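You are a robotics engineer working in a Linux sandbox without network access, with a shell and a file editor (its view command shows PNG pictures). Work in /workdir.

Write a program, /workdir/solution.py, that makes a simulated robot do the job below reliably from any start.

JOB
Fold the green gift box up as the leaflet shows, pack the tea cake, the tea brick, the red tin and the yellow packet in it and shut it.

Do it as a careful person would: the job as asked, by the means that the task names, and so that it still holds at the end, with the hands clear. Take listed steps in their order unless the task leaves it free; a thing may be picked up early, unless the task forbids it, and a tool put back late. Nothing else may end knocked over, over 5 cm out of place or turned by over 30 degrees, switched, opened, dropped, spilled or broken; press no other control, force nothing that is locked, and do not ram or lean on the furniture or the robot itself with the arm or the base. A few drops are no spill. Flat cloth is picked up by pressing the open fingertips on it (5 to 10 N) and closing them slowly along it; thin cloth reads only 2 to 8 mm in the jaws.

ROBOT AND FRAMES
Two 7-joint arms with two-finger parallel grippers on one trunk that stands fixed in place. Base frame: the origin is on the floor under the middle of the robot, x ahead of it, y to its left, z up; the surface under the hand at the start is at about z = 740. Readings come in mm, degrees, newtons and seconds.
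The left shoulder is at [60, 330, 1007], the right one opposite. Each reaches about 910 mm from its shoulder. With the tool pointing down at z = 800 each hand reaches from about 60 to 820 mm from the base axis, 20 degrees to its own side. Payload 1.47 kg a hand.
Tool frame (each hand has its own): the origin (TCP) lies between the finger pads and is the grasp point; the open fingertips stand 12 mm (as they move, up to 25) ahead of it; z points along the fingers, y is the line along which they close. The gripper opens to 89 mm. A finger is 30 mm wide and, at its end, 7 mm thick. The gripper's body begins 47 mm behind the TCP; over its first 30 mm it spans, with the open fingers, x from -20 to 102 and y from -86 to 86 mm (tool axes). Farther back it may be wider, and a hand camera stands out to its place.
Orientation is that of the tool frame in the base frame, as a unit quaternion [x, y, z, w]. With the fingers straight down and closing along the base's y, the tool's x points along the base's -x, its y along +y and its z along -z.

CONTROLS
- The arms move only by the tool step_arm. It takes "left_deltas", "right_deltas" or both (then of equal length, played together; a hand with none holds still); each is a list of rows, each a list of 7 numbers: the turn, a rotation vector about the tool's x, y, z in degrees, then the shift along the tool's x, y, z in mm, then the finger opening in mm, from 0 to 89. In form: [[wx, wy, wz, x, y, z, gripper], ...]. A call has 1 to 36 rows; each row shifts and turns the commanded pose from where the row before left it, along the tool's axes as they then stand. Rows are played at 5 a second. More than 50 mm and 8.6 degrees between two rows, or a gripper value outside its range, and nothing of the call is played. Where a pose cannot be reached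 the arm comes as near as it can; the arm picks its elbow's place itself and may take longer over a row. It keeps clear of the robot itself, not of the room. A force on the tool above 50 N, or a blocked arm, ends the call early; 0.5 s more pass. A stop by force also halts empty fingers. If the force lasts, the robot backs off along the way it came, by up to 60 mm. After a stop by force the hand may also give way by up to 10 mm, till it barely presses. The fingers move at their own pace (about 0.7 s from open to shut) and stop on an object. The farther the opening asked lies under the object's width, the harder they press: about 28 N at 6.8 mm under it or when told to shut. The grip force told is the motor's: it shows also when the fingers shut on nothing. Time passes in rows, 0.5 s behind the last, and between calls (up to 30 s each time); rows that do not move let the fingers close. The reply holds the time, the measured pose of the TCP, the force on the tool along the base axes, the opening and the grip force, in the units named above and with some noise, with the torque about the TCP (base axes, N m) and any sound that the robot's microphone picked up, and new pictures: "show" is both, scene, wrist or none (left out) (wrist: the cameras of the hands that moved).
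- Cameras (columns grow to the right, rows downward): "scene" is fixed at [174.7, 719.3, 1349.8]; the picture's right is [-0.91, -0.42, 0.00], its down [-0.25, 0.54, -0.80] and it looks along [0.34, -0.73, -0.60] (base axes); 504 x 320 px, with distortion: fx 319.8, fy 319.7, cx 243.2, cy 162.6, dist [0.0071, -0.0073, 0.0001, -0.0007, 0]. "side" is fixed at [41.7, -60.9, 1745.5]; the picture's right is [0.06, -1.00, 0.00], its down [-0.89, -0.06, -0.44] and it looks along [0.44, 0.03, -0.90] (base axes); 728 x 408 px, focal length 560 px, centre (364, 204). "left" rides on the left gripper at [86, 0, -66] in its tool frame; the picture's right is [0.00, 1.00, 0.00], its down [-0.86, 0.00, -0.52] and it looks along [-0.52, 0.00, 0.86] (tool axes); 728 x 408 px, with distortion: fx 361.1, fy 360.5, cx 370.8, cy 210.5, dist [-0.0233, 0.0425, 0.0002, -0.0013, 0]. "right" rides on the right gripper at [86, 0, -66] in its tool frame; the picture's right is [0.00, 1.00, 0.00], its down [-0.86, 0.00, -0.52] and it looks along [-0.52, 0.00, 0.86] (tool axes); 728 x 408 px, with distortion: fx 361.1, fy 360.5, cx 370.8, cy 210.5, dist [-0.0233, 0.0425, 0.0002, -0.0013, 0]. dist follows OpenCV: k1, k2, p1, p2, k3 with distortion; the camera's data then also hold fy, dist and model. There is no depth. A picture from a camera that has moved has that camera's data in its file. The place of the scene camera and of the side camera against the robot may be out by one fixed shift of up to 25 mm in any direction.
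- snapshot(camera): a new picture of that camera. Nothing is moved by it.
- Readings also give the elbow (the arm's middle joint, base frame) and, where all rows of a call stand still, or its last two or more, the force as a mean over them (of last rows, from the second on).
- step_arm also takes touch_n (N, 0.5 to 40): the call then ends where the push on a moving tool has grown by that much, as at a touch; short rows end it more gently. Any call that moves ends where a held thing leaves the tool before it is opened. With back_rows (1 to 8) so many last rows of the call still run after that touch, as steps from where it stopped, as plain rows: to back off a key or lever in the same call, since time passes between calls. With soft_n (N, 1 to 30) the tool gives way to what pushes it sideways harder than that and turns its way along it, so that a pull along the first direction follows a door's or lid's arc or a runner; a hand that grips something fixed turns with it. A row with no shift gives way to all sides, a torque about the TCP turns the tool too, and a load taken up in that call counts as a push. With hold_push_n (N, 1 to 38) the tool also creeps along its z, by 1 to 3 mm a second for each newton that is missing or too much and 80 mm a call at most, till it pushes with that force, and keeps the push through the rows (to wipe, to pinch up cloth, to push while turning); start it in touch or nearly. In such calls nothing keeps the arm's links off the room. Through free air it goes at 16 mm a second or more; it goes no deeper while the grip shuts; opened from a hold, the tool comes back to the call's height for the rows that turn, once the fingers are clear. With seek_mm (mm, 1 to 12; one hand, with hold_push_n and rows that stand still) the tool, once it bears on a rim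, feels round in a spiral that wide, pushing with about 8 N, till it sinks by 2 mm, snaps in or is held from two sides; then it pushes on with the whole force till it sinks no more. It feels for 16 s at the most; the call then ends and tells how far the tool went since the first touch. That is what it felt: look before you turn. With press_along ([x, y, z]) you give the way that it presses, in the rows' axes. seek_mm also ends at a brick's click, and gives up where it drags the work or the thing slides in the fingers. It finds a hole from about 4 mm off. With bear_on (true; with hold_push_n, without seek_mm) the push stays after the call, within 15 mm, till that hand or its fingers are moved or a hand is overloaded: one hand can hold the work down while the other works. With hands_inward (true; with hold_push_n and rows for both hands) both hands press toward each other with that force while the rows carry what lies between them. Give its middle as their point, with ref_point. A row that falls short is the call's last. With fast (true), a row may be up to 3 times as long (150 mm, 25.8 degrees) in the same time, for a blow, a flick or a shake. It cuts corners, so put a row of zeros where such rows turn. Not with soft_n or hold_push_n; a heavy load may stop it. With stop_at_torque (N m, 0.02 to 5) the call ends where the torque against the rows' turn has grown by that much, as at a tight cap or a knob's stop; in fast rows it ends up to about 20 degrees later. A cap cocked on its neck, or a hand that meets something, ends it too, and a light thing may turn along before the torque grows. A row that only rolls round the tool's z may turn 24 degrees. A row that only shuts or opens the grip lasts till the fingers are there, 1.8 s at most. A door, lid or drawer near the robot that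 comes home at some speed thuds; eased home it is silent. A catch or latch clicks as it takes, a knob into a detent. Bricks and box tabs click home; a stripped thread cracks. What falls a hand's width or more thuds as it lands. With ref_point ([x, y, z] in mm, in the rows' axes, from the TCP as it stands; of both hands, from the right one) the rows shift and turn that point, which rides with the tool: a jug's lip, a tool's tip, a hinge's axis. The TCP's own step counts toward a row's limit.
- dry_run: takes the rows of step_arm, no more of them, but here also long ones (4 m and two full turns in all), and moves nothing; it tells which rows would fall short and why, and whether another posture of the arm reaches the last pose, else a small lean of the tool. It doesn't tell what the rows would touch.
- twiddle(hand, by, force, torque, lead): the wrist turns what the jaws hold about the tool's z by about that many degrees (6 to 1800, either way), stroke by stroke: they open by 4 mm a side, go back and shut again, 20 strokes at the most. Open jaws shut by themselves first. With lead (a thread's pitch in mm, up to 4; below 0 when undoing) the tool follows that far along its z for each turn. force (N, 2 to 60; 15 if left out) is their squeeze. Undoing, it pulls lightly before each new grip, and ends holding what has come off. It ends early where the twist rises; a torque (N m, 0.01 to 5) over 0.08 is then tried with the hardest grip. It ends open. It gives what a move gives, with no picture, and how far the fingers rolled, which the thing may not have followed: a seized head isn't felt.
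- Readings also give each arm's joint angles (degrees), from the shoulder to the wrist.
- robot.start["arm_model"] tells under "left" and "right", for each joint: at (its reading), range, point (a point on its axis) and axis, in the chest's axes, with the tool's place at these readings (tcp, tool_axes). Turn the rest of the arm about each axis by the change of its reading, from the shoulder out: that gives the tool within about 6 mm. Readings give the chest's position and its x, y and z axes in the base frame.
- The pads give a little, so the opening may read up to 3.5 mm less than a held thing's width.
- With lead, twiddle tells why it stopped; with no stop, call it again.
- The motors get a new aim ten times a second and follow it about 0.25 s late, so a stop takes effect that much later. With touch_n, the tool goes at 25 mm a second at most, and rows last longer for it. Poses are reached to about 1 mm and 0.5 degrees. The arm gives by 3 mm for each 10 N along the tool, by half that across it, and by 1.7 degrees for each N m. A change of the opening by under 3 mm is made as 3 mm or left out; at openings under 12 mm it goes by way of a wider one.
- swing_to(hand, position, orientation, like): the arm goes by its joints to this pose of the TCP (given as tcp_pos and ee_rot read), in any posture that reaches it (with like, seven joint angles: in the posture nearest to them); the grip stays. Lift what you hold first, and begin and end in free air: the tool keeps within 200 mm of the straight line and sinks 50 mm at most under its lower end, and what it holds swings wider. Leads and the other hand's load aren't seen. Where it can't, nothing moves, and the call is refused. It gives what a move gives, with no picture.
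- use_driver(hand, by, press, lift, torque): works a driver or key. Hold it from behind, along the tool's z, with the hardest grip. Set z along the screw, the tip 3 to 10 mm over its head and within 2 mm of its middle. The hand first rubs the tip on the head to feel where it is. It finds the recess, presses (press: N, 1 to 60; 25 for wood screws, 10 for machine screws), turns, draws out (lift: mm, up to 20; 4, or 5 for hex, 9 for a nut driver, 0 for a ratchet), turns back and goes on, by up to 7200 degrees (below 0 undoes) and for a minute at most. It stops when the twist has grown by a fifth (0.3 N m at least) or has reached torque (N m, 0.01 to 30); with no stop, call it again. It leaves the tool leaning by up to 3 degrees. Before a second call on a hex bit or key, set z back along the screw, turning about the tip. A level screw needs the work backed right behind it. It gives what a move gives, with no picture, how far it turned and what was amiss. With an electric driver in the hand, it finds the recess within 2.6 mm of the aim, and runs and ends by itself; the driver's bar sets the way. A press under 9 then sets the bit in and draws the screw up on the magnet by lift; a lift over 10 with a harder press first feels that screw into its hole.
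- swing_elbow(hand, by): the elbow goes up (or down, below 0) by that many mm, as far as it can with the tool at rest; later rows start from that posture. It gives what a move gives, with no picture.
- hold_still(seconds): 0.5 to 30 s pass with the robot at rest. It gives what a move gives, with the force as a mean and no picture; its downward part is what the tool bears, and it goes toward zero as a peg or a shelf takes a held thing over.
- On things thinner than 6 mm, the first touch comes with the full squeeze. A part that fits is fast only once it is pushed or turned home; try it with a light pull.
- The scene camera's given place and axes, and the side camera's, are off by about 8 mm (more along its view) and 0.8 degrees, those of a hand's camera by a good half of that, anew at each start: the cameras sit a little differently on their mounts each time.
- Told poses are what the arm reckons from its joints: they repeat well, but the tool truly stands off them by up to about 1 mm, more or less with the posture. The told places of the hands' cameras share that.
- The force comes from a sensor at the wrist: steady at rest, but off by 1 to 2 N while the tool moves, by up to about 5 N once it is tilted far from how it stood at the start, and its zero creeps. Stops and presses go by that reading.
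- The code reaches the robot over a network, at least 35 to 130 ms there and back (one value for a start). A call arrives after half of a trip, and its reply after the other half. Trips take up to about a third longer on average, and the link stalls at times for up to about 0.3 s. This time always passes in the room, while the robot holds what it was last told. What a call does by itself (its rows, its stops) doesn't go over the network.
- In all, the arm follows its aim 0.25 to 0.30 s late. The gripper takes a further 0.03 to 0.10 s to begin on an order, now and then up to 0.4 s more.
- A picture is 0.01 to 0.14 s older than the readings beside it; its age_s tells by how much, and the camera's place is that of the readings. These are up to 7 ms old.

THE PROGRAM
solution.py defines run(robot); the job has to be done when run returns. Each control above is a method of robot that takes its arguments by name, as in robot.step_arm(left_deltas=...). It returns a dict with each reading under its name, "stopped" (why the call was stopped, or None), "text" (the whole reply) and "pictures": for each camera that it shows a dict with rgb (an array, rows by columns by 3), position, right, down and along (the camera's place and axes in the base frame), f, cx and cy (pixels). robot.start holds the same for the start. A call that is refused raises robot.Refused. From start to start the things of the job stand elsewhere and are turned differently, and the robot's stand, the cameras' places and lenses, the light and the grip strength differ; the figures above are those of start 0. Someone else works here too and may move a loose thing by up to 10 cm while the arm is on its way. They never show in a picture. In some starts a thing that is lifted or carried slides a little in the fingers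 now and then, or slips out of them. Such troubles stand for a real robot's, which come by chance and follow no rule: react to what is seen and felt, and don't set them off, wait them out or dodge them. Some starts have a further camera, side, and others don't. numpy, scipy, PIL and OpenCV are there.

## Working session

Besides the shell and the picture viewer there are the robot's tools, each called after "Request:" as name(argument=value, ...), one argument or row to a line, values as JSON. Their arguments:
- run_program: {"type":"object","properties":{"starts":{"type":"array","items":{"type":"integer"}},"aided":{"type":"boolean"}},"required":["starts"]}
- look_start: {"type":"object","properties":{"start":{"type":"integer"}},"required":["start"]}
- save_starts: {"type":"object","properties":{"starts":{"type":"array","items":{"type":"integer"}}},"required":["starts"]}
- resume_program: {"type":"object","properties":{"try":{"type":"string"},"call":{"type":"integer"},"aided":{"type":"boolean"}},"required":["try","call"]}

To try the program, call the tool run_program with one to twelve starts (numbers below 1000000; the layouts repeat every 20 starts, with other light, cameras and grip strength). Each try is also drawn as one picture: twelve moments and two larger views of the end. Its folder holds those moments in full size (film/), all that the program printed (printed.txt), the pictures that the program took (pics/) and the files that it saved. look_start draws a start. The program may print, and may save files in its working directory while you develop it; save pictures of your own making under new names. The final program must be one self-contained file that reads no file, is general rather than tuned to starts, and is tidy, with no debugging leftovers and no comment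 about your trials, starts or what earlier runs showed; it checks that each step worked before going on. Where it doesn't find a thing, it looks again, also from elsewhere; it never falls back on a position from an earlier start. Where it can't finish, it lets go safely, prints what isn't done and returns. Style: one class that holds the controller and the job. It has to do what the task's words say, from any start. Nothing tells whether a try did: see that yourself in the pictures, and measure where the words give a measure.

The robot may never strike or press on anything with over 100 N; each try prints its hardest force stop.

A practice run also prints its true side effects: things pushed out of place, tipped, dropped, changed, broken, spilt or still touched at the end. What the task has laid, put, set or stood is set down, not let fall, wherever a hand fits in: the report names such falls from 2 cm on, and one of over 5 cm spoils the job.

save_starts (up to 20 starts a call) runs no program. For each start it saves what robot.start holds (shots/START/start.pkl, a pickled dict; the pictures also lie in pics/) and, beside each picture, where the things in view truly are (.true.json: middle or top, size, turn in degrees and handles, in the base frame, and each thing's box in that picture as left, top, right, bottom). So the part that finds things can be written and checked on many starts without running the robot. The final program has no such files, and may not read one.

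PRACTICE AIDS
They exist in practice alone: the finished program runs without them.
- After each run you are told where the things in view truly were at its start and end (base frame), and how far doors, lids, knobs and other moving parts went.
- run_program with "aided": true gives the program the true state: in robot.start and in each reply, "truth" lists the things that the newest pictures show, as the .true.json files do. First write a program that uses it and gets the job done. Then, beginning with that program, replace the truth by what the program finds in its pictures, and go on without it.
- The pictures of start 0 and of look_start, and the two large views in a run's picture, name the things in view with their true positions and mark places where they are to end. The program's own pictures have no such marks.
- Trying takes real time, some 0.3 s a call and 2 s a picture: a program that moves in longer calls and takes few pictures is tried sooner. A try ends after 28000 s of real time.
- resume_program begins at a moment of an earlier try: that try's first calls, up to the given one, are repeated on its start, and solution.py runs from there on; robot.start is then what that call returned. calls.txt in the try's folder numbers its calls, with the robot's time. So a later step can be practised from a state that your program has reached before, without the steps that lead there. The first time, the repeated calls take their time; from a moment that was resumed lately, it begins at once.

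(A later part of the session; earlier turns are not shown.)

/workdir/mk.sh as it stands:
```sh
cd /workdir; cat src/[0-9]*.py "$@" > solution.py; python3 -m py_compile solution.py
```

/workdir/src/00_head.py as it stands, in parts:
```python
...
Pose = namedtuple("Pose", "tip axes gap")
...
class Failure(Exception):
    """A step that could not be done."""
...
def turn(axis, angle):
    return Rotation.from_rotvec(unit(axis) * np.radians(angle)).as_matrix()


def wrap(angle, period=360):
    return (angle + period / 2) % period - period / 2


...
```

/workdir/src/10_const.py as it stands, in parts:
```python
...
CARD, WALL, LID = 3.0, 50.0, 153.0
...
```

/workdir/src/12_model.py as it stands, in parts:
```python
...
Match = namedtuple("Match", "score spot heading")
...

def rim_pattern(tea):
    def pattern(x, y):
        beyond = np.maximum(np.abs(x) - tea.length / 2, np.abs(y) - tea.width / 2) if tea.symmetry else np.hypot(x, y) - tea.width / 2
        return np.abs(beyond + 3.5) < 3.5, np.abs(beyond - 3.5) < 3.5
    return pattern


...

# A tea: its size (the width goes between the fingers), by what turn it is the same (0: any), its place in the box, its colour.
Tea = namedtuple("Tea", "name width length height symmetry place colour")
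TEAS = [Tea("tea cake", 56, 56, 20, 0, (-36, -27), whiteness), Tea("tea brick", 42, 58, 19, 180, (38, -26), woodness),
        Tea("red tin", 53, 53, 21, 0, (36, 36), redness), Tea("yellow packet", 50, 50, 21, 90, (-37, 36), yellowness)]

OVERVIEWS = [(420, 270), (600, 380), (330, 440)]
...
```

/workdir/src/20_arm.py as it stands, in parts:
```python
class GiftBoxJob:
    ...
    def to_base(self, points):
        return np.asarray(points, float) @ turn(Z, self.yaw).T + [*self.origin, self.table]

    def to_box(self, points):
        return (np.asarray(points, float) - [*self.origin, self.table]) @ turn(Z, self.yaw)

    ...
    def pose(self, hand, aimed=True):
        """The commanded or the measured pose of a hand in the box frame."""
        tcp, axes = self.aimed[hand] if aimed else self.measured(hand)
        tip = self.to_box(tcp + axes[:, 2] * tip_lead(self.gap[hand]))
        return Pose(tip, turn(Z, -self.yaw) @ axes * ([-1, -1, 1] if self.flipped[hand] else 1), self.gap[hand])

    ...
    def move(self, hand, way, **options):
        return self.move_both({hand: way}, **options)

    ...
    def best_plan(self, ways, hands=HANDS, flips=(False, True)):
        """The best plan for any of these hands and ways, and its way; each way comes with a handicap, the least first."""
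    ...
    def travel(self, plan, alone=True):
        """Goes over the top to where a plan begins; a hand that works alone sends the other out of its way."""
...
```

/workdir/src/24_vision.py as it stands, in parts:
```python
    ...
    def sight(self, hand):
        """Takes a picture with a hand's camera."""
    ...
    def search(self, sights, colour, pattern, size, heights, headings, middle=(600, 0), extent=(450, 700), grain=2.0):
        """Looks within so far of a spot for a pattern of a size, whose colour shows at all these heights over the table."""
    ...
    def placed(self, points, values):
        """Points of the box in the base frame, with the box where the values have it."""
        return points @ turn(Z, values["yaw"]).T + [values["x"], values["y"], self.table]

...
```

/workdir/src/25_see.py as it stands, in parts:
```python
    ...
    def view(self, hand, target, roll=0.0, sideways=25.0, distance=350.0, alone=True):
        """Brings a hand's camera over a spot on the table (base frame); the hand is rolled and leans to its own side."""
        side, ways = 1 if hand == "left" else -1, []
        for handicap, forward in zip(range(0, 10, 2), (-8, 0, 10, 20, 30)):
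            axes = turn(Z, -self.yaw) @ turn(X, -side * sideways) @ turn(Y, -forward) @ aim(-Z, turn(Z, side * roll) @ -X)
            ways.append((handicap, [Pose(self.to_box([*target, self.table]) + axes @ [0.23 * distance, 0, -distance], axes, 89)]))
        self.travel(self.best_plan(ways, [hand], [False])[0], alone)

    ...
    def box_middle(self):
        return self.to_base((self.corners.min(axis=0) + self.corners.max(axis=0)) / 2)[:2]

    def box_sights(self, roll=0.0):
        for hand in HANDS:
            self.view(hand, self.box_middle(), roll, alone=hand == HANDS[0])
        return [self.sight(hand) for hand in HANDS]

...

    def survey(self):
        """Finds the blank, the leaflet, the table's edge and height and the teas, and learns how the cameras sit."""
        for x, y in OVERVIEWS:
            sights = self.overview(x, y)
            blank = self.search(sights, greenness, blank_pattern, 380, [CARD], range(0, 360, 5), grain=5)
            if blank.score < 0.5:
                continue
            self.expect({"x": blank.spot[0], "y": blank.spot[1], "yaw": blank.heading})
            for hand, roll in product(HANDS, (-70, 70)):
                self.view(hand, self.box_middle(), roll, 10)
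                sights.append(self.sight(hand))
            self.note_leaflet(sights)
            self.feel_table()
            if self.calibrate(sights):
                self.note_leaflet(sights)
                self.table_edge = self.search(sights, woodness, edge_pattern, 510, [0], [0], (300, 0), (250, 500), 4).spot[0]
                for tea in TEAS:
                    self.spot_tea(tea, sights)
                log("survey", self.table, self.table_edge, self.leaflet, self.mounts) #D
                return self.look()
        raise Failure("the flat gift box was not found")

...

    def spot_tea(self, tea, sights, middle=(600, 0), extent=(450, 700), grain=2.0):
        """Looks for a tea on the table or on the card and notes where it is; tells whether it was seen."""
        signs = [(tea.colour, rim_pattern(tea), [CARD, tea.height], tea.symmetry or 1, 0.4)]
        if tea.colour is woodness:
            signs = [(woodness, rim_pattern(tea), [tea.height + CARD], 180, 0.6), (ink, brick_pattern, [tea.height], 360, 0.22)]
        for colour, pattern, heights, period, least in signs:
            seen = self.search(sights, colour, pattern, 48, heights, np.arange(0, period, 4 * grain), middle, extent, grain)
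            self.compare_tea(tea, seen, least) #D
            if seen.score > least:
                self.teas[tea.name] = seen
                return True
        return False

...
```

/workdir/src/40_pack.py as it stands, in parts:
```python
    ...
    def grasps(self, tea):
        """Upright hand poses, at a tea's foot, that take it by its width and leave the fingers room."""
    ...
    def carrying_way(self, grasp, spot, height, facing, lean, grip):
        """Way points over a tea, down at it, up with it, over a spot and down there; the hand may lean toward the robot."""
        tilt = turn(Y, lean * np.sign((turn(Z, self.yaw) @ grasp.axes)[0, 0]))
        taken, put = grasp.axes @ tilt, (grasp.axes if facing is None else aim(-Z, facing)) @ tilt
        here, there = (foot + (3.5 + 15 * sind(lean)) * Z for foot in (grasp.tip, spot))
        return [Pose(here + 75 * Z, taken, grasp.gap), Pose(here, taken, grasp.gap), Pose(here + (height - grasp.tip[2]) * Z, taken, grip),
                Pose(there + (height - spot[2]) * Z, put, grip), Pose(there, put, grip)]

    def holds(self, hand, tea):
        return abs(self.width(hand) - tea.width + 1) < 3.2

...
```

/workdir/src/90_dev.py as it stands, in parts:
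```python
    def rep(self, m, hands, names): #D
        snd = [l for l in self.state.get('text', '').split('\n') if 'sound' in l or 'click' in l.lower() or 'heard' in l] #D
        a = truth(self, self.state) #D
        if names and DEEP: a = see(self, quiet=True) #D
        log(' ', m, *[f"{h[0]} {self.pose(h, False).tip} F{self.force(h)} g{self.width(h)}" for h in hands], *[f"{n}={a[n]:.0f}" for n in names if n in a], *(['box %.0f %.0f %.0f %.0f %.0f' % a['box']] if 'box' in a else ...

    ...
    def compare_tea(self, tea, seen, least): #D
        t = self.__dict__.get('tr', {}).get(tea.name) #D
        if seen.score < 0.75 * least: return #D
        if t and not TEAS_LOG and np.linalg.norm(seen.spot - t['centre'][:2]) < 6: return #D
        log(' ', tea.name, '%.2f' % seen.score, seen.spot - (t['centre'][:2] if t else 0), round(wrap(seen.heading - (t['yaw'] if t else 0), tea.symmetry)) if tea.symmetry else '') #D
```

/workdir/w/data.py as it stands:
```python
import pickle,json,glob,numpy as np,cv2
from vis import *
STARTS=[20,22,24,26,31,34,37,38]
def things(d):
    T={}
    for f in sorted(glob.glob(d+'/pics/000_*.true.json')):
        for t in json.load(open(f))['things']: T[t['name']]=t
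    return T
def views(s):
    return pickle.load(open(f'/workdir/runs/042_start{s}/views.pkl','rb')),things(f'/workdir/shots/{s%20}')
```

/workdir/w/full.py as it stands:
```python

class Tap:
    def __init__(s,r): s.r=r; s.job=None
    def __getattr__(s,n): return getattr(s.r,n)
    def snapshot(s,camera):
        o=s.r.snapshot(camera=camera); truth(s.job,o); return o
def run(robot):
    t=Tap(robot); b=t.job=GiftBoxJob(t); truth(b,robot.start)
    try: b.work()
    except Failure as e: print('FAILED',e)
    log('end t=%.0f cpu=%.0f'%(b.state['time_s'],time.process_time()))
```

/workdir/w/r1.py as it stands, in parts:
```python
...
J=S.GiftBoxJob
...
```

```bash
cd /workdir && cat src/40_pack* src/50_shut* src/60_job* src/90_dev*; cat w/fake.py w/r1.py w/ld.py
```

```text
    # ---- packing

    def grasps(self, tea):
        """Upright hand poses, at a tea's foot, that take it by its width and leave the fingers room."""
        seen = self.teas[tea.name]
        others = np.array([[*other.spot, self.table] for name, other in self.teas.items() if name != tea.name]).reshape(-1, 3)
        raised = self.corners[self.corners[:, 2] > 2 * CARD]
        foot = self.to_box([*seen.spot, self.table])
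        foot[2] = CARD * (abs(foot[0]) < 100 and -90 < foot[1] < 295)
        found = []
        for roll in np.arange(0, 180, tea.symmetry or 45):
            pose = Pose(foot, aim(-Z, turn(Z, seen.heading + roll - self.yaw) @ X), tea.width + 24)
            fingers = [(foot + side * (pose.gap / 2 + 4) * pose.axes[:, 1])[:2] for side in (1, -1)]
            found.append((min(cdist(fingers, self.to_box(others)[:, :2]).min(initial=99) - 30, cdist(fingers, raised[:, :2]).min(initial=99)), pose))
        most = max(room for room, _ in found)
        return [pose for room, pose in found if room >= min(most, 22)]

    def carrying_way(self, grasp, spot, height, facing, lean, grip):
        """Way points over a tea, down at it, up with it, over a spot and down there; the hand may lean toward the robot."""
        tilt = turn(Y, lean * np.sign((turn(Z, self.yaw) @ grasp.axes)[0, 0]))
        taken, put = grasp.axes @ tilt, (grasp.axes if facing is None else aim(-Z, facing)) @ tilt
        here, there = (foot + (3.5 + 15 * sind(lean)) * Z for foot in (grasp.tip, spot))
        return [Pose(here + 75 * Z, taken, grasp.gap), Pose(here, taken, grasp.gap), Pose(here + (height - grasp.tip[2]) * Z, taken, grip),
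                Pose(there + (height - spot[2]) * Z, put, grip), Pose(there, put, grip)]

    def holds(self, hand, tea):
        return abs(self.width(hand) - tea.width + 1) < 3.2

    def pick_up(self, hand, tea, down, up):
        """Takes a closer look at the tea under a hand, grips it and lifts it; gives the tea as it was seen."""
        before = self.teas.pop(tea.name)
        if not self.spot_tea(tea, [self.sight(hand)], before.spot, (90, 90), 1):
            raise Failure(f"the {tea.name} is no longer where it was")
        seen = self.teas[tea.name]
        shift = turn(Z, -self.yaw) @ [*(seen.spot - before.spot), 0]
        spin = wrap(seen.heading - before.heading, tea.symmetry) if tea.symmetry else 0
        if np.linalg.norm(shift) > 15 or abs(spin) > 15:
            raise Failure(f"the {tea.name} has moved")
        down, up = (Pose(pose.tip + shift, turn(Z, spin) @ pose.axes, pose.gap) for pose in (down, up))
        self.move(hand, [down._replace(tip=down.tip + 28 * Z)] * 2)
        if not self.move(hand, [down], step=5, touch_n=6):
            raise Failure(f"the fingers met something at the {tea.name}")
        self.move(hand, [down._replace(gap=gap) for gap in [tea.width + 8] * 3 + [up.gap] * 3])
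        self.rep('grip', [hand], []) #D
        del self.teas[tea.name]
        if not self.holds(hand, tea):
            self.shift(hand, 0, gap=down.gap)
            raise Failure(f"the {tea.name} is not between the fingers")
        if not self.move(hand, [up], step=25, carrying=True) or not self.holds(hand, tea):
            raise Failure(f"the {tea.name} slipped out")
        return seen._replace(heading=seen.heading - spin)

    def carry(self, tea, spot, height, facings):
        """Takes a tea at a height to a spot (box frame) and sets it down, facing one of some ways or (None) as it was."""
        if tea.name not in self.teas:
            self.find_tea(tea)
        plan, (_, down, up, over, placed) = self.best_plan([(lean / 2, self.carrying_way(grasp, spot, height, facing, lean, tea.width - 5))
                                                            for lean, grasp, facing in product((0, 20), self.grasps(tea), facings)])
        hand = self.travel(plan)
        seen = self.pick_up(hand, tea, down, up)
        if not self.move(hand, [over, over, placed._replace(tip=placed.tip + 14 * Z)], step=30, carrying=True) or not self.holds(hand, tea):
            raise Failure(f"the {tea.name} slipped out")
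        self.move(hand, [placed._replace(tip=placed.tip - 4 * Z)], step=2, touch_n=3, carrying=True)
        self.rep('down', [hand], []) #D
        self.shift(hand, 0, gap=tea.width + 8)
        self.shift(hand, 70 * Z, step=25)
        spin = Rotation.from_matrix(placed.axes @ down.axes.T).as_rotvec(degrees=True)[2]
        self.teas[tea.name] = Match(seen.score, self.to_base(spot)[:2], seen.heading + spin)

    def pack(self, tea):
        self.set_down[tea.name] = False
        self.carry(tea, np.array([*tea.place, CARD]), WALL + 12, (Y, -Y))
        self.set_down[tea.name] = True

    def packed(self, tea):
        """Whether a tea was set down in the box and shows at its place there."""
        return (self.set_down.get(tea.name) and self.spot_tea(tea, self.sights, self.origin, (85, 85), 1.5)
                and np.linalg.norm(self.to_box([*self.teas[tea.name].spot, 0])[:2] - tea.place) < 14)

    # ---- shutting

    @staticmethod
    def on_lid(back, lid, along, off=0.0):
        """A point so far along the lid and so far off its inner side, with the back wall and the lid at these angles from the table."""
        return (np.array([0, 81.6, 1.5]) + 47 * np.array([0, cosd(back), sind(back)])
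                + along * np.array([0, cosd(lid), sind(lid)]) + off * np.array([0, -sind(lid), cosd(lid)]))

    @staticmethod
    def shoehorn(lean, x=0.0, offset=0.0):
        """Fingertips on the front wall's top, leaning outward, with their narrow sides just inside the wall."""
        axes = aim(sind(lean) * Y - cosd(lean) * Z, -Y)
        return Pose(np.array([x, -82.5, WALL]) + 3 * axes[:, 0] + offset, axes, 36)

    def behind_lid(self, back, lid, radius, lean=30, clear=0.0):
        """Fingers, leaning back, whose narrow sides or tips touch the lid's outer face so far from its hinge."""
        axes, outward = aim(-sind(lean) * Y - cosd(lean) * Z, Y), sind(lid) * Y - cosd(lid) * Z
        if lid + lean < 90:
            return Pose(self.on_lid(back, lid, LID + 1.5, -1.5) + (LID - radius) * axes[:, 2] + (15 + clear) * axes[:, 0], axes, 36)
        return Pose(self.on_lid(back, lid, radius, -1.5) + (15 * abs(outward @ axes[:, 0]) + clear) * outward, axes, 36)

    def wing_way(self, side):
        """Way points to take a wing by its faces and raise the lid and the back wall by it."""
        def pinch(angle, gap=0, out=0):
            along = sind(angle - 32) * Y - cosd(angle - 32) * Z
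            return Pose(self.on_lid(angle, angle, 85, 18) + side * 83 * X - out * along, aim(along, -Y), gap)

        return [pinch(0, 30, 55), pinch(0, 30), *(pinch(angle) for angle in (0, 12, 24, 36, 48, 60, 45, 30)), pinch(30, 30), pinch(30, 30, 55)]

    def shut(self):
        """Swings the lid over; the other hand holds the box by its front wall and guides the tuck flap in behind it."""
        names = ['back', 'lid', 'tuck'] #D
        outside = self.behind_lid(22, 22, 135, clear=22)
        over = [self.behind_lid(*step) for step in ((24, 24, 135), (38, 42, 133), (50, 59, 130), (65, 80, 120), (80, 100, 108), (90, 115, 100),
                                                    (90, 130, 100), (90, 143, 101), (90, 155, 102))]
        (holder, worker), (_, way) = self.best_pair([([(None, [self.shoehorn(22, 0, 70 * Z), self.shoehorn(22)])],
                                                      [(self.wing_way(side),) * 2 for side in (1, -1)])])
        other, hand = holder.hand, worker.hand
        self.confirm(self.travel(holder))
        self.press(other, self.shoehorn(22), -20 * Z)
        press = self.give(other, -20 * Z)
        self.travel(worker, alone=False)
        self.move(hand, [way[1]] * 2 + [way[2]] * 4, step=25)
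        self.rep('pinch', [hand, other], names) #D
        self.move(hand, way[3:8], step=20, carrying=True)
        self.rep('lift', [hand, other], names) #D
        self.move(hand, way[8:], step=25)
        self.rep('free', [hand, other], names) #D
        self.travel(self.best_plan([(0, [outside._replace(tip=outside.tip + 70 * Z + 30 * Y), outside, *over])], [hand])[0], alone=False)
        self.move(hand, [outside], step=30)
        self.move(hand, over, step=15)
        self.rep('push', [hand], names) #D
        tucking = ((157, 12), (160, 4), (164, 0), (168, 0), (172, 0))
        self.move_both({hand: [self.behind_lid(90, lid, 103) for lid, _ in tucking],
                        other: [self.shoehorn(lean, 0, press) for _, lean in tucking]}, step=2, swing=2)
        self.rep('tuck', [hand, other], names) #D
        self.move(other, [self.shoehorn(12, 0, press), self.shoehorn(15, 0, 3 * Z), self.shoehorn(22, 0, 20 * Z - 20 * Y)._replace(gap=40)], step=10)
        self.move(hand, [self.behind_lid(90, lid, 103) for lid in (176, 180, 182)], step=3)
        self.rep('press', [hand], names) #D
        self.state = self.robot.hold_still(seconds=10)
        self.shift(hand, 40 * Z, step=5)
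        self.expect({"back": 90, "lid": 90, "tuck": 88, "right wing": 88, "left wing": 88})

    # ---- the job

    def insist(self, goal, step, done, doubtful=()):
        """Does a step and looks at what came of it, till the pictures show that it is done."""
        for _ in range(4):
            if done():
                return
            log("==", goal, "t=%.0f" % self.state["time_s"], "cpu=%.0f" % time.process_time()) #D
            try:
                step()
            except Failure as trouble:
                print(f"Trouble: {trouble}.")
                self.back_off()
            self.look(*doubtful)
        if not done():
            raise Failure(f"could not {goal}")

    def folded(self, *creases):
        return all(self.folds[name] >= LEAST_FOLD[name] for name in creases)

    def fold(self, goal, step, creases, doubtful=None):
        def with_room():
            self.insist("make room", self.make_room, self.has_room)
            step()

        self.insist(goal, with_room, lambda: self.folded(*creases), doubtful or [[name] for name in creases])

    def back_off(self):
        for hand in HANDS:
            if self.pose(hand).tip[2] < 150:
                self.let_go(hand)

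    def turn_ears(self, end, name):
        self.fold(f"turn the {name} ears in", lambda: self.fold_ears(end), [f"right {name} ear", f"left {name} ear"])

    def work(self):
        if self.leaflet is None: #D
            self.survey() #D
        for flap in SIDES:
            if self.folds["right back ear"] < 30: #D
              self.fold(f"raise the {flap.name}", lambda: self.raise_flap(flap), [flap.name])
        self.turn_ears(1, "back")
        self.turn_ears(-1, "front")
        self.fold("roll the front wall over", self.fold_front, ["front"], [["front", "top", "inner"], ["right side"], ["left side"]])
        for flap in (*WINGS, TUCK):
            self.fold(f"raise the lid's {flap.name}", lambda: self.raise_flap(flap), [flap.name])
        self.turn_ears(1, "back")
        for tea in TEAS * 2:
            self.insist(f"pack the {tea.name}", lambda: self.pack(tea), lambda: self.packed(tea))
        self.insist("shut the lid", self.shut, lambda: self.folded("back", "lid"), [["back", "lid"]])

    def rep(self, m, hands, names): #D
        snd = [l for l in self.state.get('text', '').split('\n') if 'sound' in l or 'click' in l.lower() or 'heard' in l] #D
        a = truth(self, self.state) #D
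        if names and DEEP: a = see(self, quiet=True) #D
        log(' ', m, *[f"{h[0]} {self.pose(h, False).tip} F{self.force(h)} g{self.width(h)}" for h in hands], *[f"{n}={a[n]:.0f}" for n in names if n in a], *(['box %.0f %.0f %.0f %.0f %.0f' % a['box']] if 'box' in a else []), *snd) #D

    def compare_truth(self, m, sights, v): #D
        a = self.__dict__.get('ang', {}) #D
        b = a.get('box', (self.origin[0], self.origin[1], 0, self.yaw)) #D
        log(' ', m, 'mis %.3f' % self.misfit(sights, v), 'vs truth %.1f %.1f %.1f' % (v['x'] - b[0], v['y'] - b[1], wrap(v['yaw'] - b[3])), 'vs last %.1f %.1f %.1f' % (v['x'] - self.origin[0], v['y'] - self.origin[1], v['yaw'] - self.yaw), #D
            *[f"{''.join(w[0] for w in n.split()) if ' ' in n else n}={v[n]:.0f}" + (f"/{a[n]:.0f}" if n in a else "") for n in self.folds if m == 'look' and (abs(v[n]) > 1 or abs(a.get(n, 0)) > 2)]) #D

    def compare_tea(self, tea, seen, least): #D
        t = self.__dict__.get('tr', {}).get(tea.name) #D
        if seen.score < 0.75 * least: return #D
        if t and not TEAS_LOG and np.linalg.norm(seen.spot - t['centre'][:2]) < 6: return #D
        log(' ', tea.name, '%.2f' % seen.score, seen.spot - (t['centre'][:2] if t else 0), round(wrap(seen.heading - (t['yaw'] if t else 0), tea.symmetry)) if tea.symmetry else '') #D
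import numpy as np,pickle,json,sys
from scipy.spatial.transform import Rotation
class Fake:
    class Refused(Exception): pass
    def __init__(s,S,start):
        s.S=S; s.start=pickle.load(open(f'/workdir/shots/{start}/start.pkl','rb'))
        s.start['truth']=json.load(open(f'/workdir/shots/{start}/pics/000_side.true.json'))['things']
        s.k=S.GiftBoxJob(s); s.q={h:s.k.joints(h) for h in S.HANDS}; s.g={h:89. for h in S.HANDS}; s.t=0; s.log=[]; s.text=''
        s.cmd={h:s.k.measured(h) for h in S.HANDS}; s.issues=[]; s.watch=None
    def reply(s):
        o=dict(s.start); o['text']=s.text; o['stopped']=None; o['time_s']=s.t
        for h in s.q:
            t,a,_,_=s.k.forward(h,s.q[h][None]); o[h+'_tcp_pos']=t[0].tolist(); o[h+'_ee_rot']=Rotation.from_matrix(a[0]).as_quat().tolist()
            o[h+'_joint angles']=s.q[h].tolist(); o[h+'_gripper_width']=s.g[h]
        return o
    def note(s,kind):
        if s.watch: s.watch(s,kind)
    def step_arm(s,left_deltas=None,right_deltas=None,**k):
        D={h:d for h,d in (('left',left_deltas),('right',right_deltas)) if d}
        for i in range(len(next(iter(D.values())))):
            for h,d in D.items():
                r=np.array(d[i]); p,a=s.cmd[h]; s.cmd[h]=p+a@r[3:6],a@Rotation.from_rotvec(r[:3],degrees=True).as_matrix(); s.g[h]=r[6]
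                q,miss=s.k.solve(h,s.q[h][None],*s.cmd[h],4); s.q[h]=q[0]
                lo,hi=s.k.chain[h]['range'].T
                if miss[0]>2 or (q[0]<lo).any() or (q[0]>hi).any(): s.issues.append(('reach',h,round(float(miss[0])),q[0].round()))
            s.t+=.2; s.note('row')
        s.t+=.6
        return s.reply()
    def swing_to(s,hand,position,orientation,like):
        s.cmd[hand]=np.array(position),Rotation.from_quat(orientation).as_matrix()
        q,miss=s.k.solve(hand,np.array(like)[None],*s.cmd[hand],6)
        q0=s.q[hand]
        for u in np.linspace(0,1,10)[1:]: s.q[hand]=q0+(q[0]-q0)*u; s.note('swing')
        s.t+=3; return s.reply()
    def hold_still(s,seconds): s.t+=seconds; return s.reply()
    def snapshot(s,camera): o=s.reply(); o['pictures']={camera:{}}; return o
import sys; sys.path.insert(0,'/workdir')
import solution as S, fake, time, pickle, numpy as np
from data import things
L=pickle.load(open('leaflets.pkl','rb'))
EDGE=dict(zip(range(20),[225,368,265,260,362,372,225,257,305,345,310,358,300,225,275,346,286,225,298,262]))
out=[]
def log(*a,**k):
    if a[0].startswith('pair'): out.append(a[0][5:]+('(%d,%d,%d;%d%d%d)'%a[1][1:] if a[1] else ''))
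    elif a[0]=='plan': out.append('p'+a[2]) if int(a[2])<18 else 0
    elif a[0]=='slide': out.append(str(a[1]).replace(' ',''))
J=S.GiftBoxJob
S.log=log; J.rep=lambda *a:0; S.print=lambda *a,**k:0; J.confirm=lambda *a:0; J.sight=lambda *a:0
J.force=lambda s,h: np.array([0,0,30.])
def spot(s,tea,*a):
    if tea.name not in s.teas: s.teas[tea.name]=s.known[tea.name]
    return True
J.spot_tea=spot
carry=J.carry
def c2(s,tea,*a):
    s.known=dict(s.teas); w=J.width; J.width=lambda *a: tea.width-1
    if a[-1] is None: out.append(tea.name[-4:]+'>%.0f'%np.linalg.norm(s.to_base(a[0])[:2]-s.teas[tea.name].spot))
    try: carry(s,tea,*a)
    finally: J.width=w
J.carry=c2
def job(i):
    r=fake.Fake(S,i); b=J(r); T=things(f'/workdir/shots/{i}'); t=T['green gift box']; b.expect({'x':t['centre'][0],'y':t['centre'][1],'yaw':t['yaw']}); b.leaflet=S.Match(1,*L[i]); b.table_edge=EDGE[i]
    b.teas={tea.name:S.Match(1,np.array(T[tea.name]['centre'][:2]),T[tea.name]['yaw']) for tea in S.TEAS}
    return r,b
def check(name,r,b):
    steps=[('room',b.make_room),('sides',lambda:[b.raise_flap(f) for f in S.SIDES]),('be',lambda:b.fold_ears(1)),('fe',lambda:b.fold_ears(-1)),('front',b.fold_front),
      ('wings',lambda:[b.raise_flap(f) for f in S.WINGS]),('tuck',lambda:b.raise_flap(S.TUCK)),
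      ('pack',lambda:[b.pack(tea) for tea in S.TEAS]),('shut',b.shut)]
    line=[]; t0=time.time()
    for n,f in steps:
        out.clear(); r.issues.clear()
        for h in S.HANDS: b.view(h,b.box_middle())
        try: f()
        except S.Failure as e: out.append('FAIL')
        o=[x for x in out if not (x[:2].isdigit() and int(x[:2])>=15)]
        if o or r.issues: line.append(n+' '+' '.join(o)+('!%d'%len(r.issues) if r.issues else ''))
    print(name,' | '.join(line),'%.0fs/%.0f'%(time.time()-t0,r.t),flush=True)
if __name__=='__main__':
    for i in map(int,sys.argv[1:]): check(i,*job(i))
import sys; sys.path.insert(0,'/workdir')
import solution as S, json, glob, pickle, re, ast, numpy as np, time
from PIL import Image
np.set_printoptions(precision=1,suppress=True,linewidth=220)
class R:
    def __init__(s,st): s.start=pickle.load(open(f'/workdir/shots/{st%20}/start.pkl','rb'))
    def snapshot(s,camera): return {'pictures':{camera:s.p}}
def job(run,mounts=None):
    d=glob.glob(f'/workdir/runs/{run}*')[0]; st=int(d.split('start')[1]); b=S.GiftBoxJob(R(st)); b.dir=d
    b.spheres=lambda *a:(np.zeros((1,0,3)),np.zeros(0))
    m=re.search(r'^survey (\S+) (\S+) .*(\{.*\})',open(d+'/printed.txt').read(),re.M)
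    if m: b.table=float(m[1]); b.mounts=eval(m[3],{'array':np.array})
    else: b.table,b.mounts=mounts
    fs=[f for f in sorted(glob.glob(d+'/pics/*.png')) if '000_' not in f]
    for h in S.HANDS: load(b,int([f for f in fs if h in f][0].split('/')[-1].split('_')[0]))
    return b
def load(b,n):
    f=[f for f in glob.glob(b.dir+'/pics/%03d_*.png'%n) if 'left' in f or 'right' in f][0]
    p=json.load(open(f[:-4]+'.json')); p['rgb']=np.array(Image.open(f).convert('RGB')); b.robot.p=p
    return b.sight(f.split('_')[-1][:-4])
def short(v): return ' '.join(f"{''.join(w[0] for w in n.split()) if ' ' in n else n}={x:.1f}" for n,x in v.items() if abs(x)>.5)
def things(st):
    T={}
    for f in sorted(glob.glob(f'/workdir/shots/{st%20}/pics/000_*.true.json')):
        for t in json.load(open(f))['things']: T[t['name']]=t
    return T
```

View /workdir/start0/pics/000_side.png

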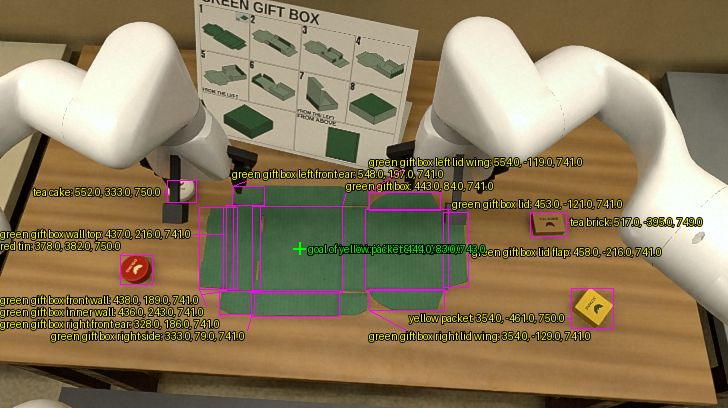

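```bash
cd /workdir && cat w/t2.py w/t1.py; cat runs/043_start44/printed.txt | cut -c1-220 | head -120
```

```text
from ld import *
import v3, data
from solution import *
cal=pickle.load(open('cal2.pkl','rb'))
def row(b,V,T,tea,colour,pattern,heights,period):
    c=np.array(T[tea.name]['centre'][:2])
    m=b.search(V,colour,pattern,48,heights,np.arange(0,period,8),c,(70,70))
    return '%.2f/%2.0f'%(m.score,np.linalg.norm(m.spot-c))
for s in data.STARTS:
    P,T=data.views(s); b=GiftBoxJob(v3.R(s)); V=v3.sights(b,P); b.mounts=cal[s][0]
    for nm,W in (('all',V[:6]),('look',V[-2:])):
        o=[]
        for tea in (TEAS[0],TEAS[2],TEAS[3]):
            o.append(' '.join(row(b,W,T,tea,tea.colour,rim_pattern(tea),h,tea.symmetry or 1) for h in ([tea.height],[tea.height-5],[10,tea.height],[3,tea.height])))
        o.append(row(b,W,T,TEAS[1],ink,brick_pattern,[19],360))
        print(s,nm[0],' | '.join(o))
from ld import *
b=job('043')
base={"right back ear":87,"left back ear":93,"front": 90, "top": 80, "inner": 98, "right side": 89, "left side": 89, "right front ear": 90, "left front ear": 90}
for ns,xy in (((307,308),(536,-7,-159)),((345,346),(550,-18,-158)),((382,383),(563,-23,-157)),((401,402),(573,-28,-156))):
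    V=[load(b,n) for n in ns]; b.expect({**base,'x':xy[0],'y':xy[1],'yaw':xy[2]}); t=time.time()
    v=b.measure(V,b.belief(),[["front", "top", "inner"], ["right side"], ["left side"]])
    print(short(v),'%.4f'%b.misfit(V,v),'%.1fs'%(time.time()-t))
T=things(44); V=[load(b,45)]
for tea in S.TEAS[3:]:
    b.tr=T; b.spot_tea(tea,V,np.array([506,-266.]),(90,90),1)
V=[load(b,n) for n in (6,7,11,15,20,24)]
for tea in S.TEAS: t=time.time(); b.spot_tea(tea,V); print(time.time()-t)
V=[load(b,n) for n in (40,41)]
for tea in S.TEAS: t=time.time(); b.spot_tea(tea,V,b.teas[tea.name].spot,(140,140)); print(time.time()-t)
plan left 25 False 0
plan right 25 False 0
plan left 22 False 1
plan left 22 False 2
plan right 22 False 1
plan right 23 False 2
plan left 24 True 0
calibrate 0.0019 0.0019
  tea cake 0.76 [-4. -1.] 
  tea brick 0.33 [-1. -3.] -3
  red tin 0.49 [1. 4.] 
  yellow packet 0.51 [ 0. -4.] 0
survey 740.3 346 Match(score=0.8943305611610413, spot=array([842,  24]), heading=6.0) {'left': array([-4.1,  4.1, -0.4, -0.3, -0.3, -0.3]), 'right': array([ 2. , -6.1, 10.1, -0.2, -0.2, -0.1])}
plan left 23 False 1
plan right 23 False 1
  look mis 0.002 vs truth -0.4 0.2 -0.4 vs last -0.6 0.7 0.0
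== make room t=88 cpu=31
slide (-120, 0, 0)
plan right 24 False 1
  yellow packet 0.62 [-5.  6.] 0
  grip r [209.8 190.7   2.9] F[-0.3  0.  -0.5] g50.0 box 626 -6 741 -158 0
  down r [254.7 291.4   0.7] F[-0.5  0.2 -0.4] g50.0 box 626 -6 741 -158 0
pair 30 ('left', 24, 24, 81, 0, 0, 0)
  hover mis 0.004 vs truth -1.1 1.5 -0.9 vs last -0.8 1.3 -0.5
  press l [ 23.5 -30.2   2.5] F[ 1.  -1.4 12.1] g61.2 box 626 -6 741 -158 0
  hover mis 0.003 vs truth 3.6 -2.0 -1.2 vs last 4.0 -2.2 -0.8
  press r [ 23.9 196.2   3.2] F[-0.3  0.1 10.7] g60.5 box 626 -6 741 -158 0
CUT [] stopped in row 4 (right hand): the held thing left the tool; the commanded pose is now the measured one
plan left 24 False 0
plan right 23 False 0
  look mis 0.002 vs truth -0.2 -0.7 -0.1 vs last 24.2 -2.9 -1.7
== raise the right side t=145 cpu=38
pair 26 ('left', 23, 24, 31, 0, 1, 0)
  hover mis 0.002 vs truth -1.4 1.0 -0.0 vs last -1.1 1.7 0.0
  press l [-24.6  -1.2   8.1] F[-3.5 -4.4 37.9] g64.4 box 530 -8 741 -160 0
  hover mis 0.009 vs truth 2.4 -0.2 0.0 vs last 2.6 0.5 0.1
  preload r [103.7  -0.4   2.8] F[10.  -1.7  2. ] g57.7 right side=0 box 530 -9 741 -160 0
  first r [84.2  1.9 39.9] F[-0.1  0.1  0. ] g59.8 right side=0 box 530 -9 741 -160 0
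  second r [51.4  0.1 29.8] F[-0.3  0.4  0.3] g16.8 right side=0 box 530 -9 741 -160 0
plan left 23 False 0
plan right 23 False 0
  look mis 0.002 vs truth -0.6 -0.6 0.1 vs last -0.3 0.1 0.2
== raise the right side t=226 cpu=44
pair 26 ('left', 23, 24, 31, 0, 1, 0)
  hover mis 0.002 vs truth -0.8 1.3 -0.1 vs last -0.2 1.9 -0.1
  press l [-25.1  -1.5   8.1] F[-2.8 -5.1 38.2] g64.8 box 530 -8 741 -160 0
  hover mis 0.009 vs truth 2.0 0.9 0.0 vs last 2.5 1.4 -0.0
  preload r [103.6   0.1   2.8] F[ 9.7 -0.3  1.2] g57.7 right side=0 box 530 -9 741 -160 0
  first r [83.9  1.4 40. ] F[-0.6  0.3 -0.2] g59.1 right side=4 box 530 -9 741 -160 0
  second r [51.3 -0.2 32.8] F[1.3 0.9 4.1] g17.1 right side=129 box 533 -8 741 -160 0
plan left 23 False 0
plan right 23 False 0
  look mis 0.002 vs truth -0.8 -0.6 -0.1 vs last 2.8 -0.0 -0.2 rs=77/77
== raise the left side t=308 cpu=50
pair 27 ('right', 24, 24, 31, 0, 1, 0)
  hover mis 0.004 vs truth -1.4 -0.6 -0.1 vs last -0.6 0.0 0.1
  press r [26.1  1.1  9.2] F[ 3.5  0.8 34.9] g64.0 box 533 -8 741 -160 0
  hover mis 0.002 vs truth -1.2 0.6 0.1 vs last -0.4 1.2 0.2
  preload l [-104.     0.6    2.1] F[-13.9  -0.7   4.5] g58.8 left side=0 box 533 -8 741 -160 0
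  first l [-88.5   0.7  37.5] F[-14.6   3.4   6.8] g62.6 left side=43 box 531 -9 741 -160 0
  second l [-53.   -0.6  28.8] F[-5.1 -0.3  1.8] g17.8 left side=134 box 531 -9 741 -160 0
plan left 24 False 0
arrived left [0.4 0.9 1.4]
plan right 24 False 0
  look mis 0.001 vs truth 1.1 -1.8 -0.4 vs last -0.1 -2.2 -0.2 rs=77/77 ls=81/134
== turn the back ears in t=390 cpu=56
pair 27 ('left', 22, 23, 66, 0, 1, 0)
posture left [-13.9   0.1  13.9   0.4  -2.5  -1.1   1.3]
  hover mis 0.002 vs truth 0.6 2.4 -0.2 vs last -0.4 4.2 0.2
  press l [   1.1 -104.9    9.4] F[ 0.5  0.5 24.5] g62.3 box 531 -9 741 -160 0
  hover mis 0.000 vs truth 0.8 -2.0 -0.2 vs last -0.3 -0.2 0.1
  over r [63.4 52.2 25.6] F[-0.3  0.2  0.4] g0.0 right back ear=149 box 531 -9 742 -160 0
  over r [-63.   52.1  24.4] F[ 0.6 -0.   0.3] g0.0 left back ear=149 box 531 -9 742 -160 0
plan left 22 False 0
plan right 23 False 0
  look mis 0.001 vs truth 0.0 -1.5 -0.3 vs last -1.0 0.3 0.1 rs=71/71 ls=72/71 rbe=88/87 lbe=85/87
== turn the back ears in t=465 cpu=63
pair 28 ('left', 22, 24, 74, 0, 0, 0)
posture left [-11.5   0.2  11.3   0.2  -3.1  -0.5   1.8]
  hover mis 0.006 vs truth -1.1 2.6 -0.3 vs last -1.2 4.1 -0.0
  press l [   1.6 -105.3    5.7] F[ 1.6  0.7 21.3] g62.3 box 531 -9 742 -160 0
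arrived right [ 0.6 -0.1  1.6]
  hover mis 0.003 vs truth 0.7 -0.8 -0.0 vs last 0.7 0.7 0.2
  over r [-69.5  48.8  25.3] F[ 0.7 -0.2 -0.1] g0.0 left back ear=157 box 531 -9 742 -160 0
plan left 22 False 0
plan right 24 False 0
  look mis 0.002 vs truth 0.1 -0.3 -0.2 vs last -0.9 1.2 0.1 rs=71/71 ls=67/68 rbe=87/87 lbe=93/157
== turn the front ears in t=522 cpu=70
pair 27 ('right', 22, 22, 71, 0, 1, 0)
  hover mis 0.004 vs truth 0.2 -1.0 -0.4 vs last 0.0 -0.7 -0.2
  press r [  2.3 104.2   9.5] F[ 3.1 -0.3 25.4] g61.9 box 530 -9 741 -160 0
  hover mis 0.004 vs truth 0.6 -0.3 -0.5 vs last 0.5 0.0 -0.4
  over l [ 62.6 -56.9  28.3] F[-0.4 -0.8  0.2] g0.0 right front ear=143 box 530 -9 741 -160 0
  over l [-64.8 -56.7  29. ] F[ 0.2 -0.5 -0.1] g0.0 left front ear=145 box 531 -9 743 -160 1
plan left 23 False 0
plan right 22 False 0
  look mis 0.002 vs truth 0.2 -0.4 -0.2 vs last 0.1 -0.1 -0.0 rs=68/68 ls=70/70 rfe=84/84 lfe=84/84 rbe=87/86 lbe=93/93
== roll the front wall over t=597 cpu=78
pair 25 ('right', 22, 23, 37, 0, 1, 0)
  hover mis 0.004 vs truth 1.4 -2.1 -0.9 vs last 1.2 -1.7 -0.7
  press r [ 2.8 43.8  8.7] F[ 4.6  6.6 34.1] g63.7 box 536 -7 741 -160 0
arrived left [1.7 0.  0.1]
  hover mis 0.003 vs truth -1.8 -0.7 -0.7 vs last 4.0 1.7 0.5
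  preload l [   0.2 -151.1    2.7] F[ -3.1 -12.7   1.5] g58.1 front=-0 top=1 inner=-0 box 536 -7 741 -159 0
  first l [   0.9 -135.7   46.5] F[ -1.1 -10.3   6.2] g58.1 front=-0 top=19 inner=34 box 536 -7 741 -159 0
  second l [ -0.7 -84.9  82.1] F[ 0.2 -2.9  2.5] g40.2 front=54 top=19 inner=30 box 537 -7 741 -159 0
  outside l [   1.1 -208.9   32.8] F[ 0.2 -0.2  0.8] g45.8 front=22 top=7 inner=14 box 537 -7 741 -159 0
  roll l [ -3.9 -66.   23.7] F[ 2.5 -7.9 23.1] g35.7 front=105 top=19 inner=47 box 537 -6 741 -159 0
  clamp l [ -4.6 -68.8  21.2] F[-1.3  3.5 19.6] g33.9 front=105 top=21 inner=50 box 537 -6 741 -159 0
CUT [] stopped in row 1 (left hand): the held thing left the tool; the commanded pose is now the measured one
plan left 23 False 0
plan right 22 False 1
  look mis 0.003 vs truth 2.5 0.1 -0.3 vs last 14.3 -12.6 0.9 front=51/105 top=56/10 inner=96/27 rs=91/67 ls=76/67 rfe=90/146 lfe=92/146 rbe=86/82 lbe=94/93
== roll the front wall over t=677 cpu=88
pair 25 ('right', 22, 23, 37, 0, 1, 0)
  hover mis 0.028 vs truth -1.9 1.5 0.5 vs last -4.5 1.4 0.8
  press r [ 2.8 43.8  8.7] F[ 5.7  6.  34.8] g63.7 box 550 -19 741 -158 0
posture left [-11.4   0.5  11.2  -0.2  -3.6  -0.2   2.5]
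  hover mis 0.004 vs truth -14.4 -7.2 -2.7 vs last -9.0 -3.3 -1.4
  preload l [   2.5 -143.6    3.8] F[-0.5 -0.4  0.1] g56.0 front=80 top=10 inner=29 box 550 -18 741 -158 0
```

```bash
cd /workdir && python3 - <<'EOF'
import re
def sub(f,a,b,n=1):
    s=open(f).read(); assert s.count(a)>=1,(f,a); assert n==0 or s.count(a)==n,(f,a,s.count(a)); open(f,'w').write(s.replace(a,b))
sub('src/12_model.py','''# A tea: its size (the width goes between the fingers), by what turn it is the same (0: any), its place in the box, its colour.
Tea = namedtuple("Tea", "name width length height symmetry place colour")
TEAS = [Tea("tea cake", 56, 56, 20, 0, (-36, -27), whiteness), Tea("tea brick", 42, 58, 19, 180, (38, -26), woodness),
        Tea("red tin", 53, 53, 21, 0, (36, 36), redness), Tea("yellow packet", 50, 50, 21, 90, (-37, 36), yellowness)]
''','''# What shows of a thing: a pattern in a colour at some heights, the turn that leaves it the same and the least score to trust.
Sign = namedtuple("Sign", "colour pattern heights period least")
# A tea: the width that goes between the fingers, the turn that leaves it the same (0: any), its place in the box and its signs.
Tea = namedtuple("Tea", "name width symmetry place signs")
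TEAS = [Tea("tea cake", 56, 0, (-36, -31), [Sign(whiteness, round_rim(56), [15], 1, 0.55)]),
        Tea("tea brick", 42, 180, (38, -30), [Sign(woodness, square_rim(58, 42), [22], 180, 0.6), Sign(ink, brick_pattern, [19], 360, 0.22)]),
        Tea("red tin", 53, 0, (-36, 37), [Sign(redness, round_rim(53), [CARD, 21], 1, 0.38)]),
        Tea("yellow packet", 50, 90, (37, 38.5), [Sign(yellowness, square_rim(50, 50), [CARD, 21], 90, 0.38)])]
''')
sub('src/12_model.py','''def rim_pattern(tea):
    def pattern(x, y):
        beyond = np.maximum(np.abs(x) - tea.length / 2, np.abs(y) - tea.width / 2) if tea.symmetry else np.hypot(x, y) - tea.width / 2
        return np.abs(beyond + 3.5) < 3.5, np.abs(beyond - 3.5) < 3.5
    return pattern
''','''def rim(beyond):
    return np.abs(beyond + 3.5) < 3.5, np.abs(beyond - 3.5) < 3.5


def round_rim(diameter):
    return lambda x, y: rim(np.hypot(x, y) - diameter / 2)


def square_rim(length, width):
    return lambda x, y: rim(np.maximum(np.abs(x) - length / 2, np.abs(y) - width / 2))
''')
s=open('src/25_see.py').read()
i=s.index('    def spot_tea(')
s=s[:i]+'''    def spotted(self, tea, sights, middle=(600, 0), extent=(450, 700), grain=2.0):
        """Where the pictures show a tea, on the table or on the card; None if they don't."""
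        for colour, pattern, heights, period, least in tea.signs:
            seen = self.search(sights, colour, pattern, 48, heights, np.arange(0, period, 4 * grain), middle, extent, grain)
            self.compare_tea(tea, seen, least) #D
            if seen.score > least:
                return seen
        return None

    def find_tea(self, tea):
        """Looks all over the table for a tea."""
        for overview in (None, *OVERVIEWS):
            seen = self.spotted(tea, self.overview(*overview) if overview else self.box_sights())
            if seen:
                return seen
        raise Failure(f"the {tea.name} was not found")
'''
s=s.replace('''                for tea in TEAS:
                    self.spot_tea(tea, sights)
''','''                self.teas = {tea.name: seen for tea in TEAS for seen in [self.spotted(tea, sights)] if seen}
''')
s=s.replace('''                for tea in TEAS:
                    if tea.name in self.teas and not self.set_down.get(tea.name):
                        self.spot_tea(tea, sights, self.teas[tea.name].spot, (140, 140))
                self.sights = sights
''','''                self.note_teas(sights)
                self.sights = sights
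''')
s=s.replace('''    def survey(self):''','''    def note_teas(self, sights):
        """Follows the teas outside the box that someone has moved."""
        for tea in TEAS:
            if tea.name in self.teas and not self.set_down.get(tea.name):
                seen = self.spotted(tea, sights, self.teas[tea.name].spot, (140, 140))
                if seen and np.linalg.norm(seen.spot - self.teas[tea.name].spot) > 25:
                    self.teas[tea.name] = seen

    def survey(self):''')
open('src/25_see.py','w').write(s)
s=open('src/40_pack.py').read()
i=s.index('    def pick_up(')
s=s[:i]+'''    def hover_over(self, tea, spot, height, facings):
        """Brings a hand over a tea and takes a closer look; gives the hand and the way points to carry the tea by."""
        for _ in range(4):
            before = self.teas[tea.name] = self.teas.get(tea.name) or self.find_tea(tea)
            plan, (_, down, up, over, placed) = self.best_plan([(lean / 2, self.carrying_way(grasp, spot, height, facing, lean, tea.width - 5))
                                                                for lean, grasp, facing in product((0, 20), self.grasps(tea), facings)])
            hand = self.travel(plan)
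            seen = self.spotted(tea, [self.sight(hand)], before.spot, (90, 90), 1)
            if not seen:
                del self.teas[tea.name]
                continue
            self.teas[tea.name] = seen
            shift = turn(Z, -self.yaw) @ [*(seen.spot - before.spot), 0]
            spin = wrap(seen.heading - before.heading, tea.symmetry) if tea.symmetry else 0
            if np.linalg.norm(shift) < 15 and abs(spin) < 15:
                return hand, [Pose(pose.tip + shift, turn(Z, spin) @ pose.axes, pose.gap) for pose in (down, up)] + [over, placed]
        raise Failure(f"the {tea.name} is never where it was seen")

    def pick_up(self, hand, tea, down, up):
        self.move(hand, [down._replace(tip=down.tip + 28 * Z)] * 2)
        if not self.move(hand, [down], step=5, touch_n=6):
            raise Failure(f"the fingers met something at the {tea.name}")
        self.move(hand, [down._replace(gap=gap) for gap in [tea.width + 8] * 3 + [up.gap] * 3])
        self.rep('grip', [hand], []) #D
        if not self.holds(hand, tea):
            self.shift(hand, 0, gap=down.gap)
            raise Failure(f"the {tea.name} is not between the fingers")
        if not self.move(hand, [up], step=25, carrying=True) or not self.holds(hand, tea):
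            raise Failure(f"the {tea.name} slipped out")

    def lower(self, hand, tea, placed):
        """Lowers a held tea till it stands; tells whether that is about as low as it should be."""
        self.move(hand, [placed._replace(tip=placed.tip + 8 * Z)], step=5, touch_n=5, carrying=True)
        if not self.state["stopped"]:
            self.move(hand, [placed._replace(tip=placed.tip - 4 * Z)], step=1.5, touch_n=3, carrying=True)
        self.rep('down', [hand], []) #D
        if not self.holds(hand, tea):
            raise Failure(f"the {tea.name} slipped out")
        return self.pose(hand, aimed=False).tip[2] < placed.tip[2] + 14

    def release(self, hand, tea):
        self.shift(hand, 0, gap=tea.width + 8)
        self.shift(hand, 70 * Z, step=25)

    def carry(self, tea, spot, height, facings):
        """Takes a tea at a height to a spot (box frame) and sets it down, facing one of some ways or (None) as it was."""
        hand, (down, up, over, placed) = self.hover_over(tea, spot, height, facings)
        seen = self.teas.pop(tea.name)
        self.pick_up(hand, tea, down, up)
        if not self.move(hand, [over] * 2, step=30, carrying=True) or not self.holds(hand, tea):
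            raise Failure(f"the {tea.name} slipped out")
        if not self.lower(hand, tea, placed):
            self.move(hand, [over, up], step=30, carrying=True)
            self.lower(hand, tea, down._replace(gap=up.gap))
            self.release(hand, tea)
            self.teas[tea.name] = seen
            raise Failure(f"something is in the way of the {tea.name}")
        self.release(hand, tea)
        spin = Rotation.from_matrix(placed.axes @ down.axes.T).as_rotvec(degrees=True)[2]
        self.teas[tea.name] = Match(seen.score, self.to_base(spot)[:2], seen.heading + spin)

    def pack(self, tea):
        self.set_down[tea.name] = False
        self.carry(tea, np.array([*tea.place, CARD]), WALL + 12, (Y, -Y))
        self.set_down[tea.name] = True

    def packed(self, tea):
        """Whether a tea was set down in the box and shows at its place there."""
        seen = self.set_down.get(tea.name) and self.spotted(tea, self.sights, self.origin, (85, 85), 1.5)
        if seen:
            self.teas[tea.name] = seen
        return bool(seen) and np.linalg.norm(self.to_box([*seen.spot, 0])[:2] - tea.place) < 14
'''
open('src/40_pack.py','w').write(s)
s=open('w/r1.py').read()
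s=s.replace('''J.force=lambda s,h: np.array([0,0,30.])
def spot(s,tea,*a):
    if tea.name not in s.teas: s.teas[tea.name]=s.known[tea.name]
    return True
J.spot_tea=spot''','''J.force=lambda s,h: np.array([0,0,30.])+14*getattr(s,'_out',S.Z*0)
pry=J.pry
def p2(s,hand,flap,lift):
    s._out=flap.out
    try: return pry(s,hand,flap,lift)
    finally: s._out=S.Z*0
J.pry=p2
J.spotted=lambda s,tea,*a: s.known[tea.name]''')
s=s.replace("if a[-1] is None:","if a[-1]==[None]:").replace("if a[-1]==[None]:","if a[-1][0] is None:")
s=s.replace('''        for h in S.HANDS: b.view(h,b.box_middle())''','''        b.box_sights()''')
open('w/r1.py','w').write(s)
EOF
grep -n "tea.height\|tea.length\|tea.colour\|spot_tea" src/*; sh mk.sh w/full.py; cd w; (python3 r1.py 0 1 2 3 4 5 6 7 8 9 > o1.txt 2>&1 &) ; python3 r1.py 10 11 12 13 14 15 16 17 18 19 > o2.txt 2>&1; sleep 15; cat o1.txt o2.txt
```

```text
0 room (-15,0,-15) | be 13(22,23,16;010) 27s/622
1 room (-15,30,0) | be 13(22,24,16;010) 30s/625
2 room (0,0,0) | be 13(23,22,16;010) 28s/603
3 room (0,0,0) | be 13(22,23,16;010) 28s/590
4 room (-120,0,0) cket>110 | be 4(22,3,16;010) 33s/653
5 room (-60,0,0) | be 13(22,23,16;010) 30s/626
6 room (75,-60,-5) | be 13(22,23,16;010) 32s/617
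7 room (0,0,0) | be 13(22,23,16;010) 27s/592
8 room (-60,0,0) cket>71 | be 12(22,10,16;010)!1 29s/642
9 room (0,0,0) | be 13(22,23,16;010) 29s/597
10 room (0,0,0) | be 13(22,23,16;010) 29s/592
11 room (-120,0,0) | be -1(22,-2,16;010)!1 31s/633
12 room (-45,0,0) cket>50 | be 13(22,16,16;010) 35s/645
13 room (0,0,0) | be 13(20,23,16;010) | fe 14(22,10,70;010) 30s/586
14 room (15,0,20) rick>50 | be 13(21,23,16;010) 27s/639
15 room (-45,0,0) | be 4(22,3,16;010) | pack p5 33s/632
16 room (-60,-30,0) rick>50 | be -1(22,-2,16;010)!1 30s/650
17 room (30,0,0) rick>45 | sides 13(22,16,46;210) | be 13(22,23,16;010) 37s/628
18 room (0,0,0) cket>90 | be 13(23,23,16;010) 32s/625
19 room (-15,0,5) | be 13(23,22,16;010) 29s/631
```

```bash
cd /workdir && grep -n "hold_down" bak/src_043/30_fold.py
```

```text
40:        hand, (flap, lean) = self.hold_down([(middle - 113 * flap.out, -flap.out, ways(0))] + [
81:        hand, _ = self.hold_down([(np.array([0, -105 * end, CARD]), -end * Y, [(None, sum(ways.values(), []))])], 25, 0 * Y)
115:        hand, _ = self.hold_down([(np.array([0, 45, CARD]), Y, [(None, outline)])], 35, 18 * Y)
```

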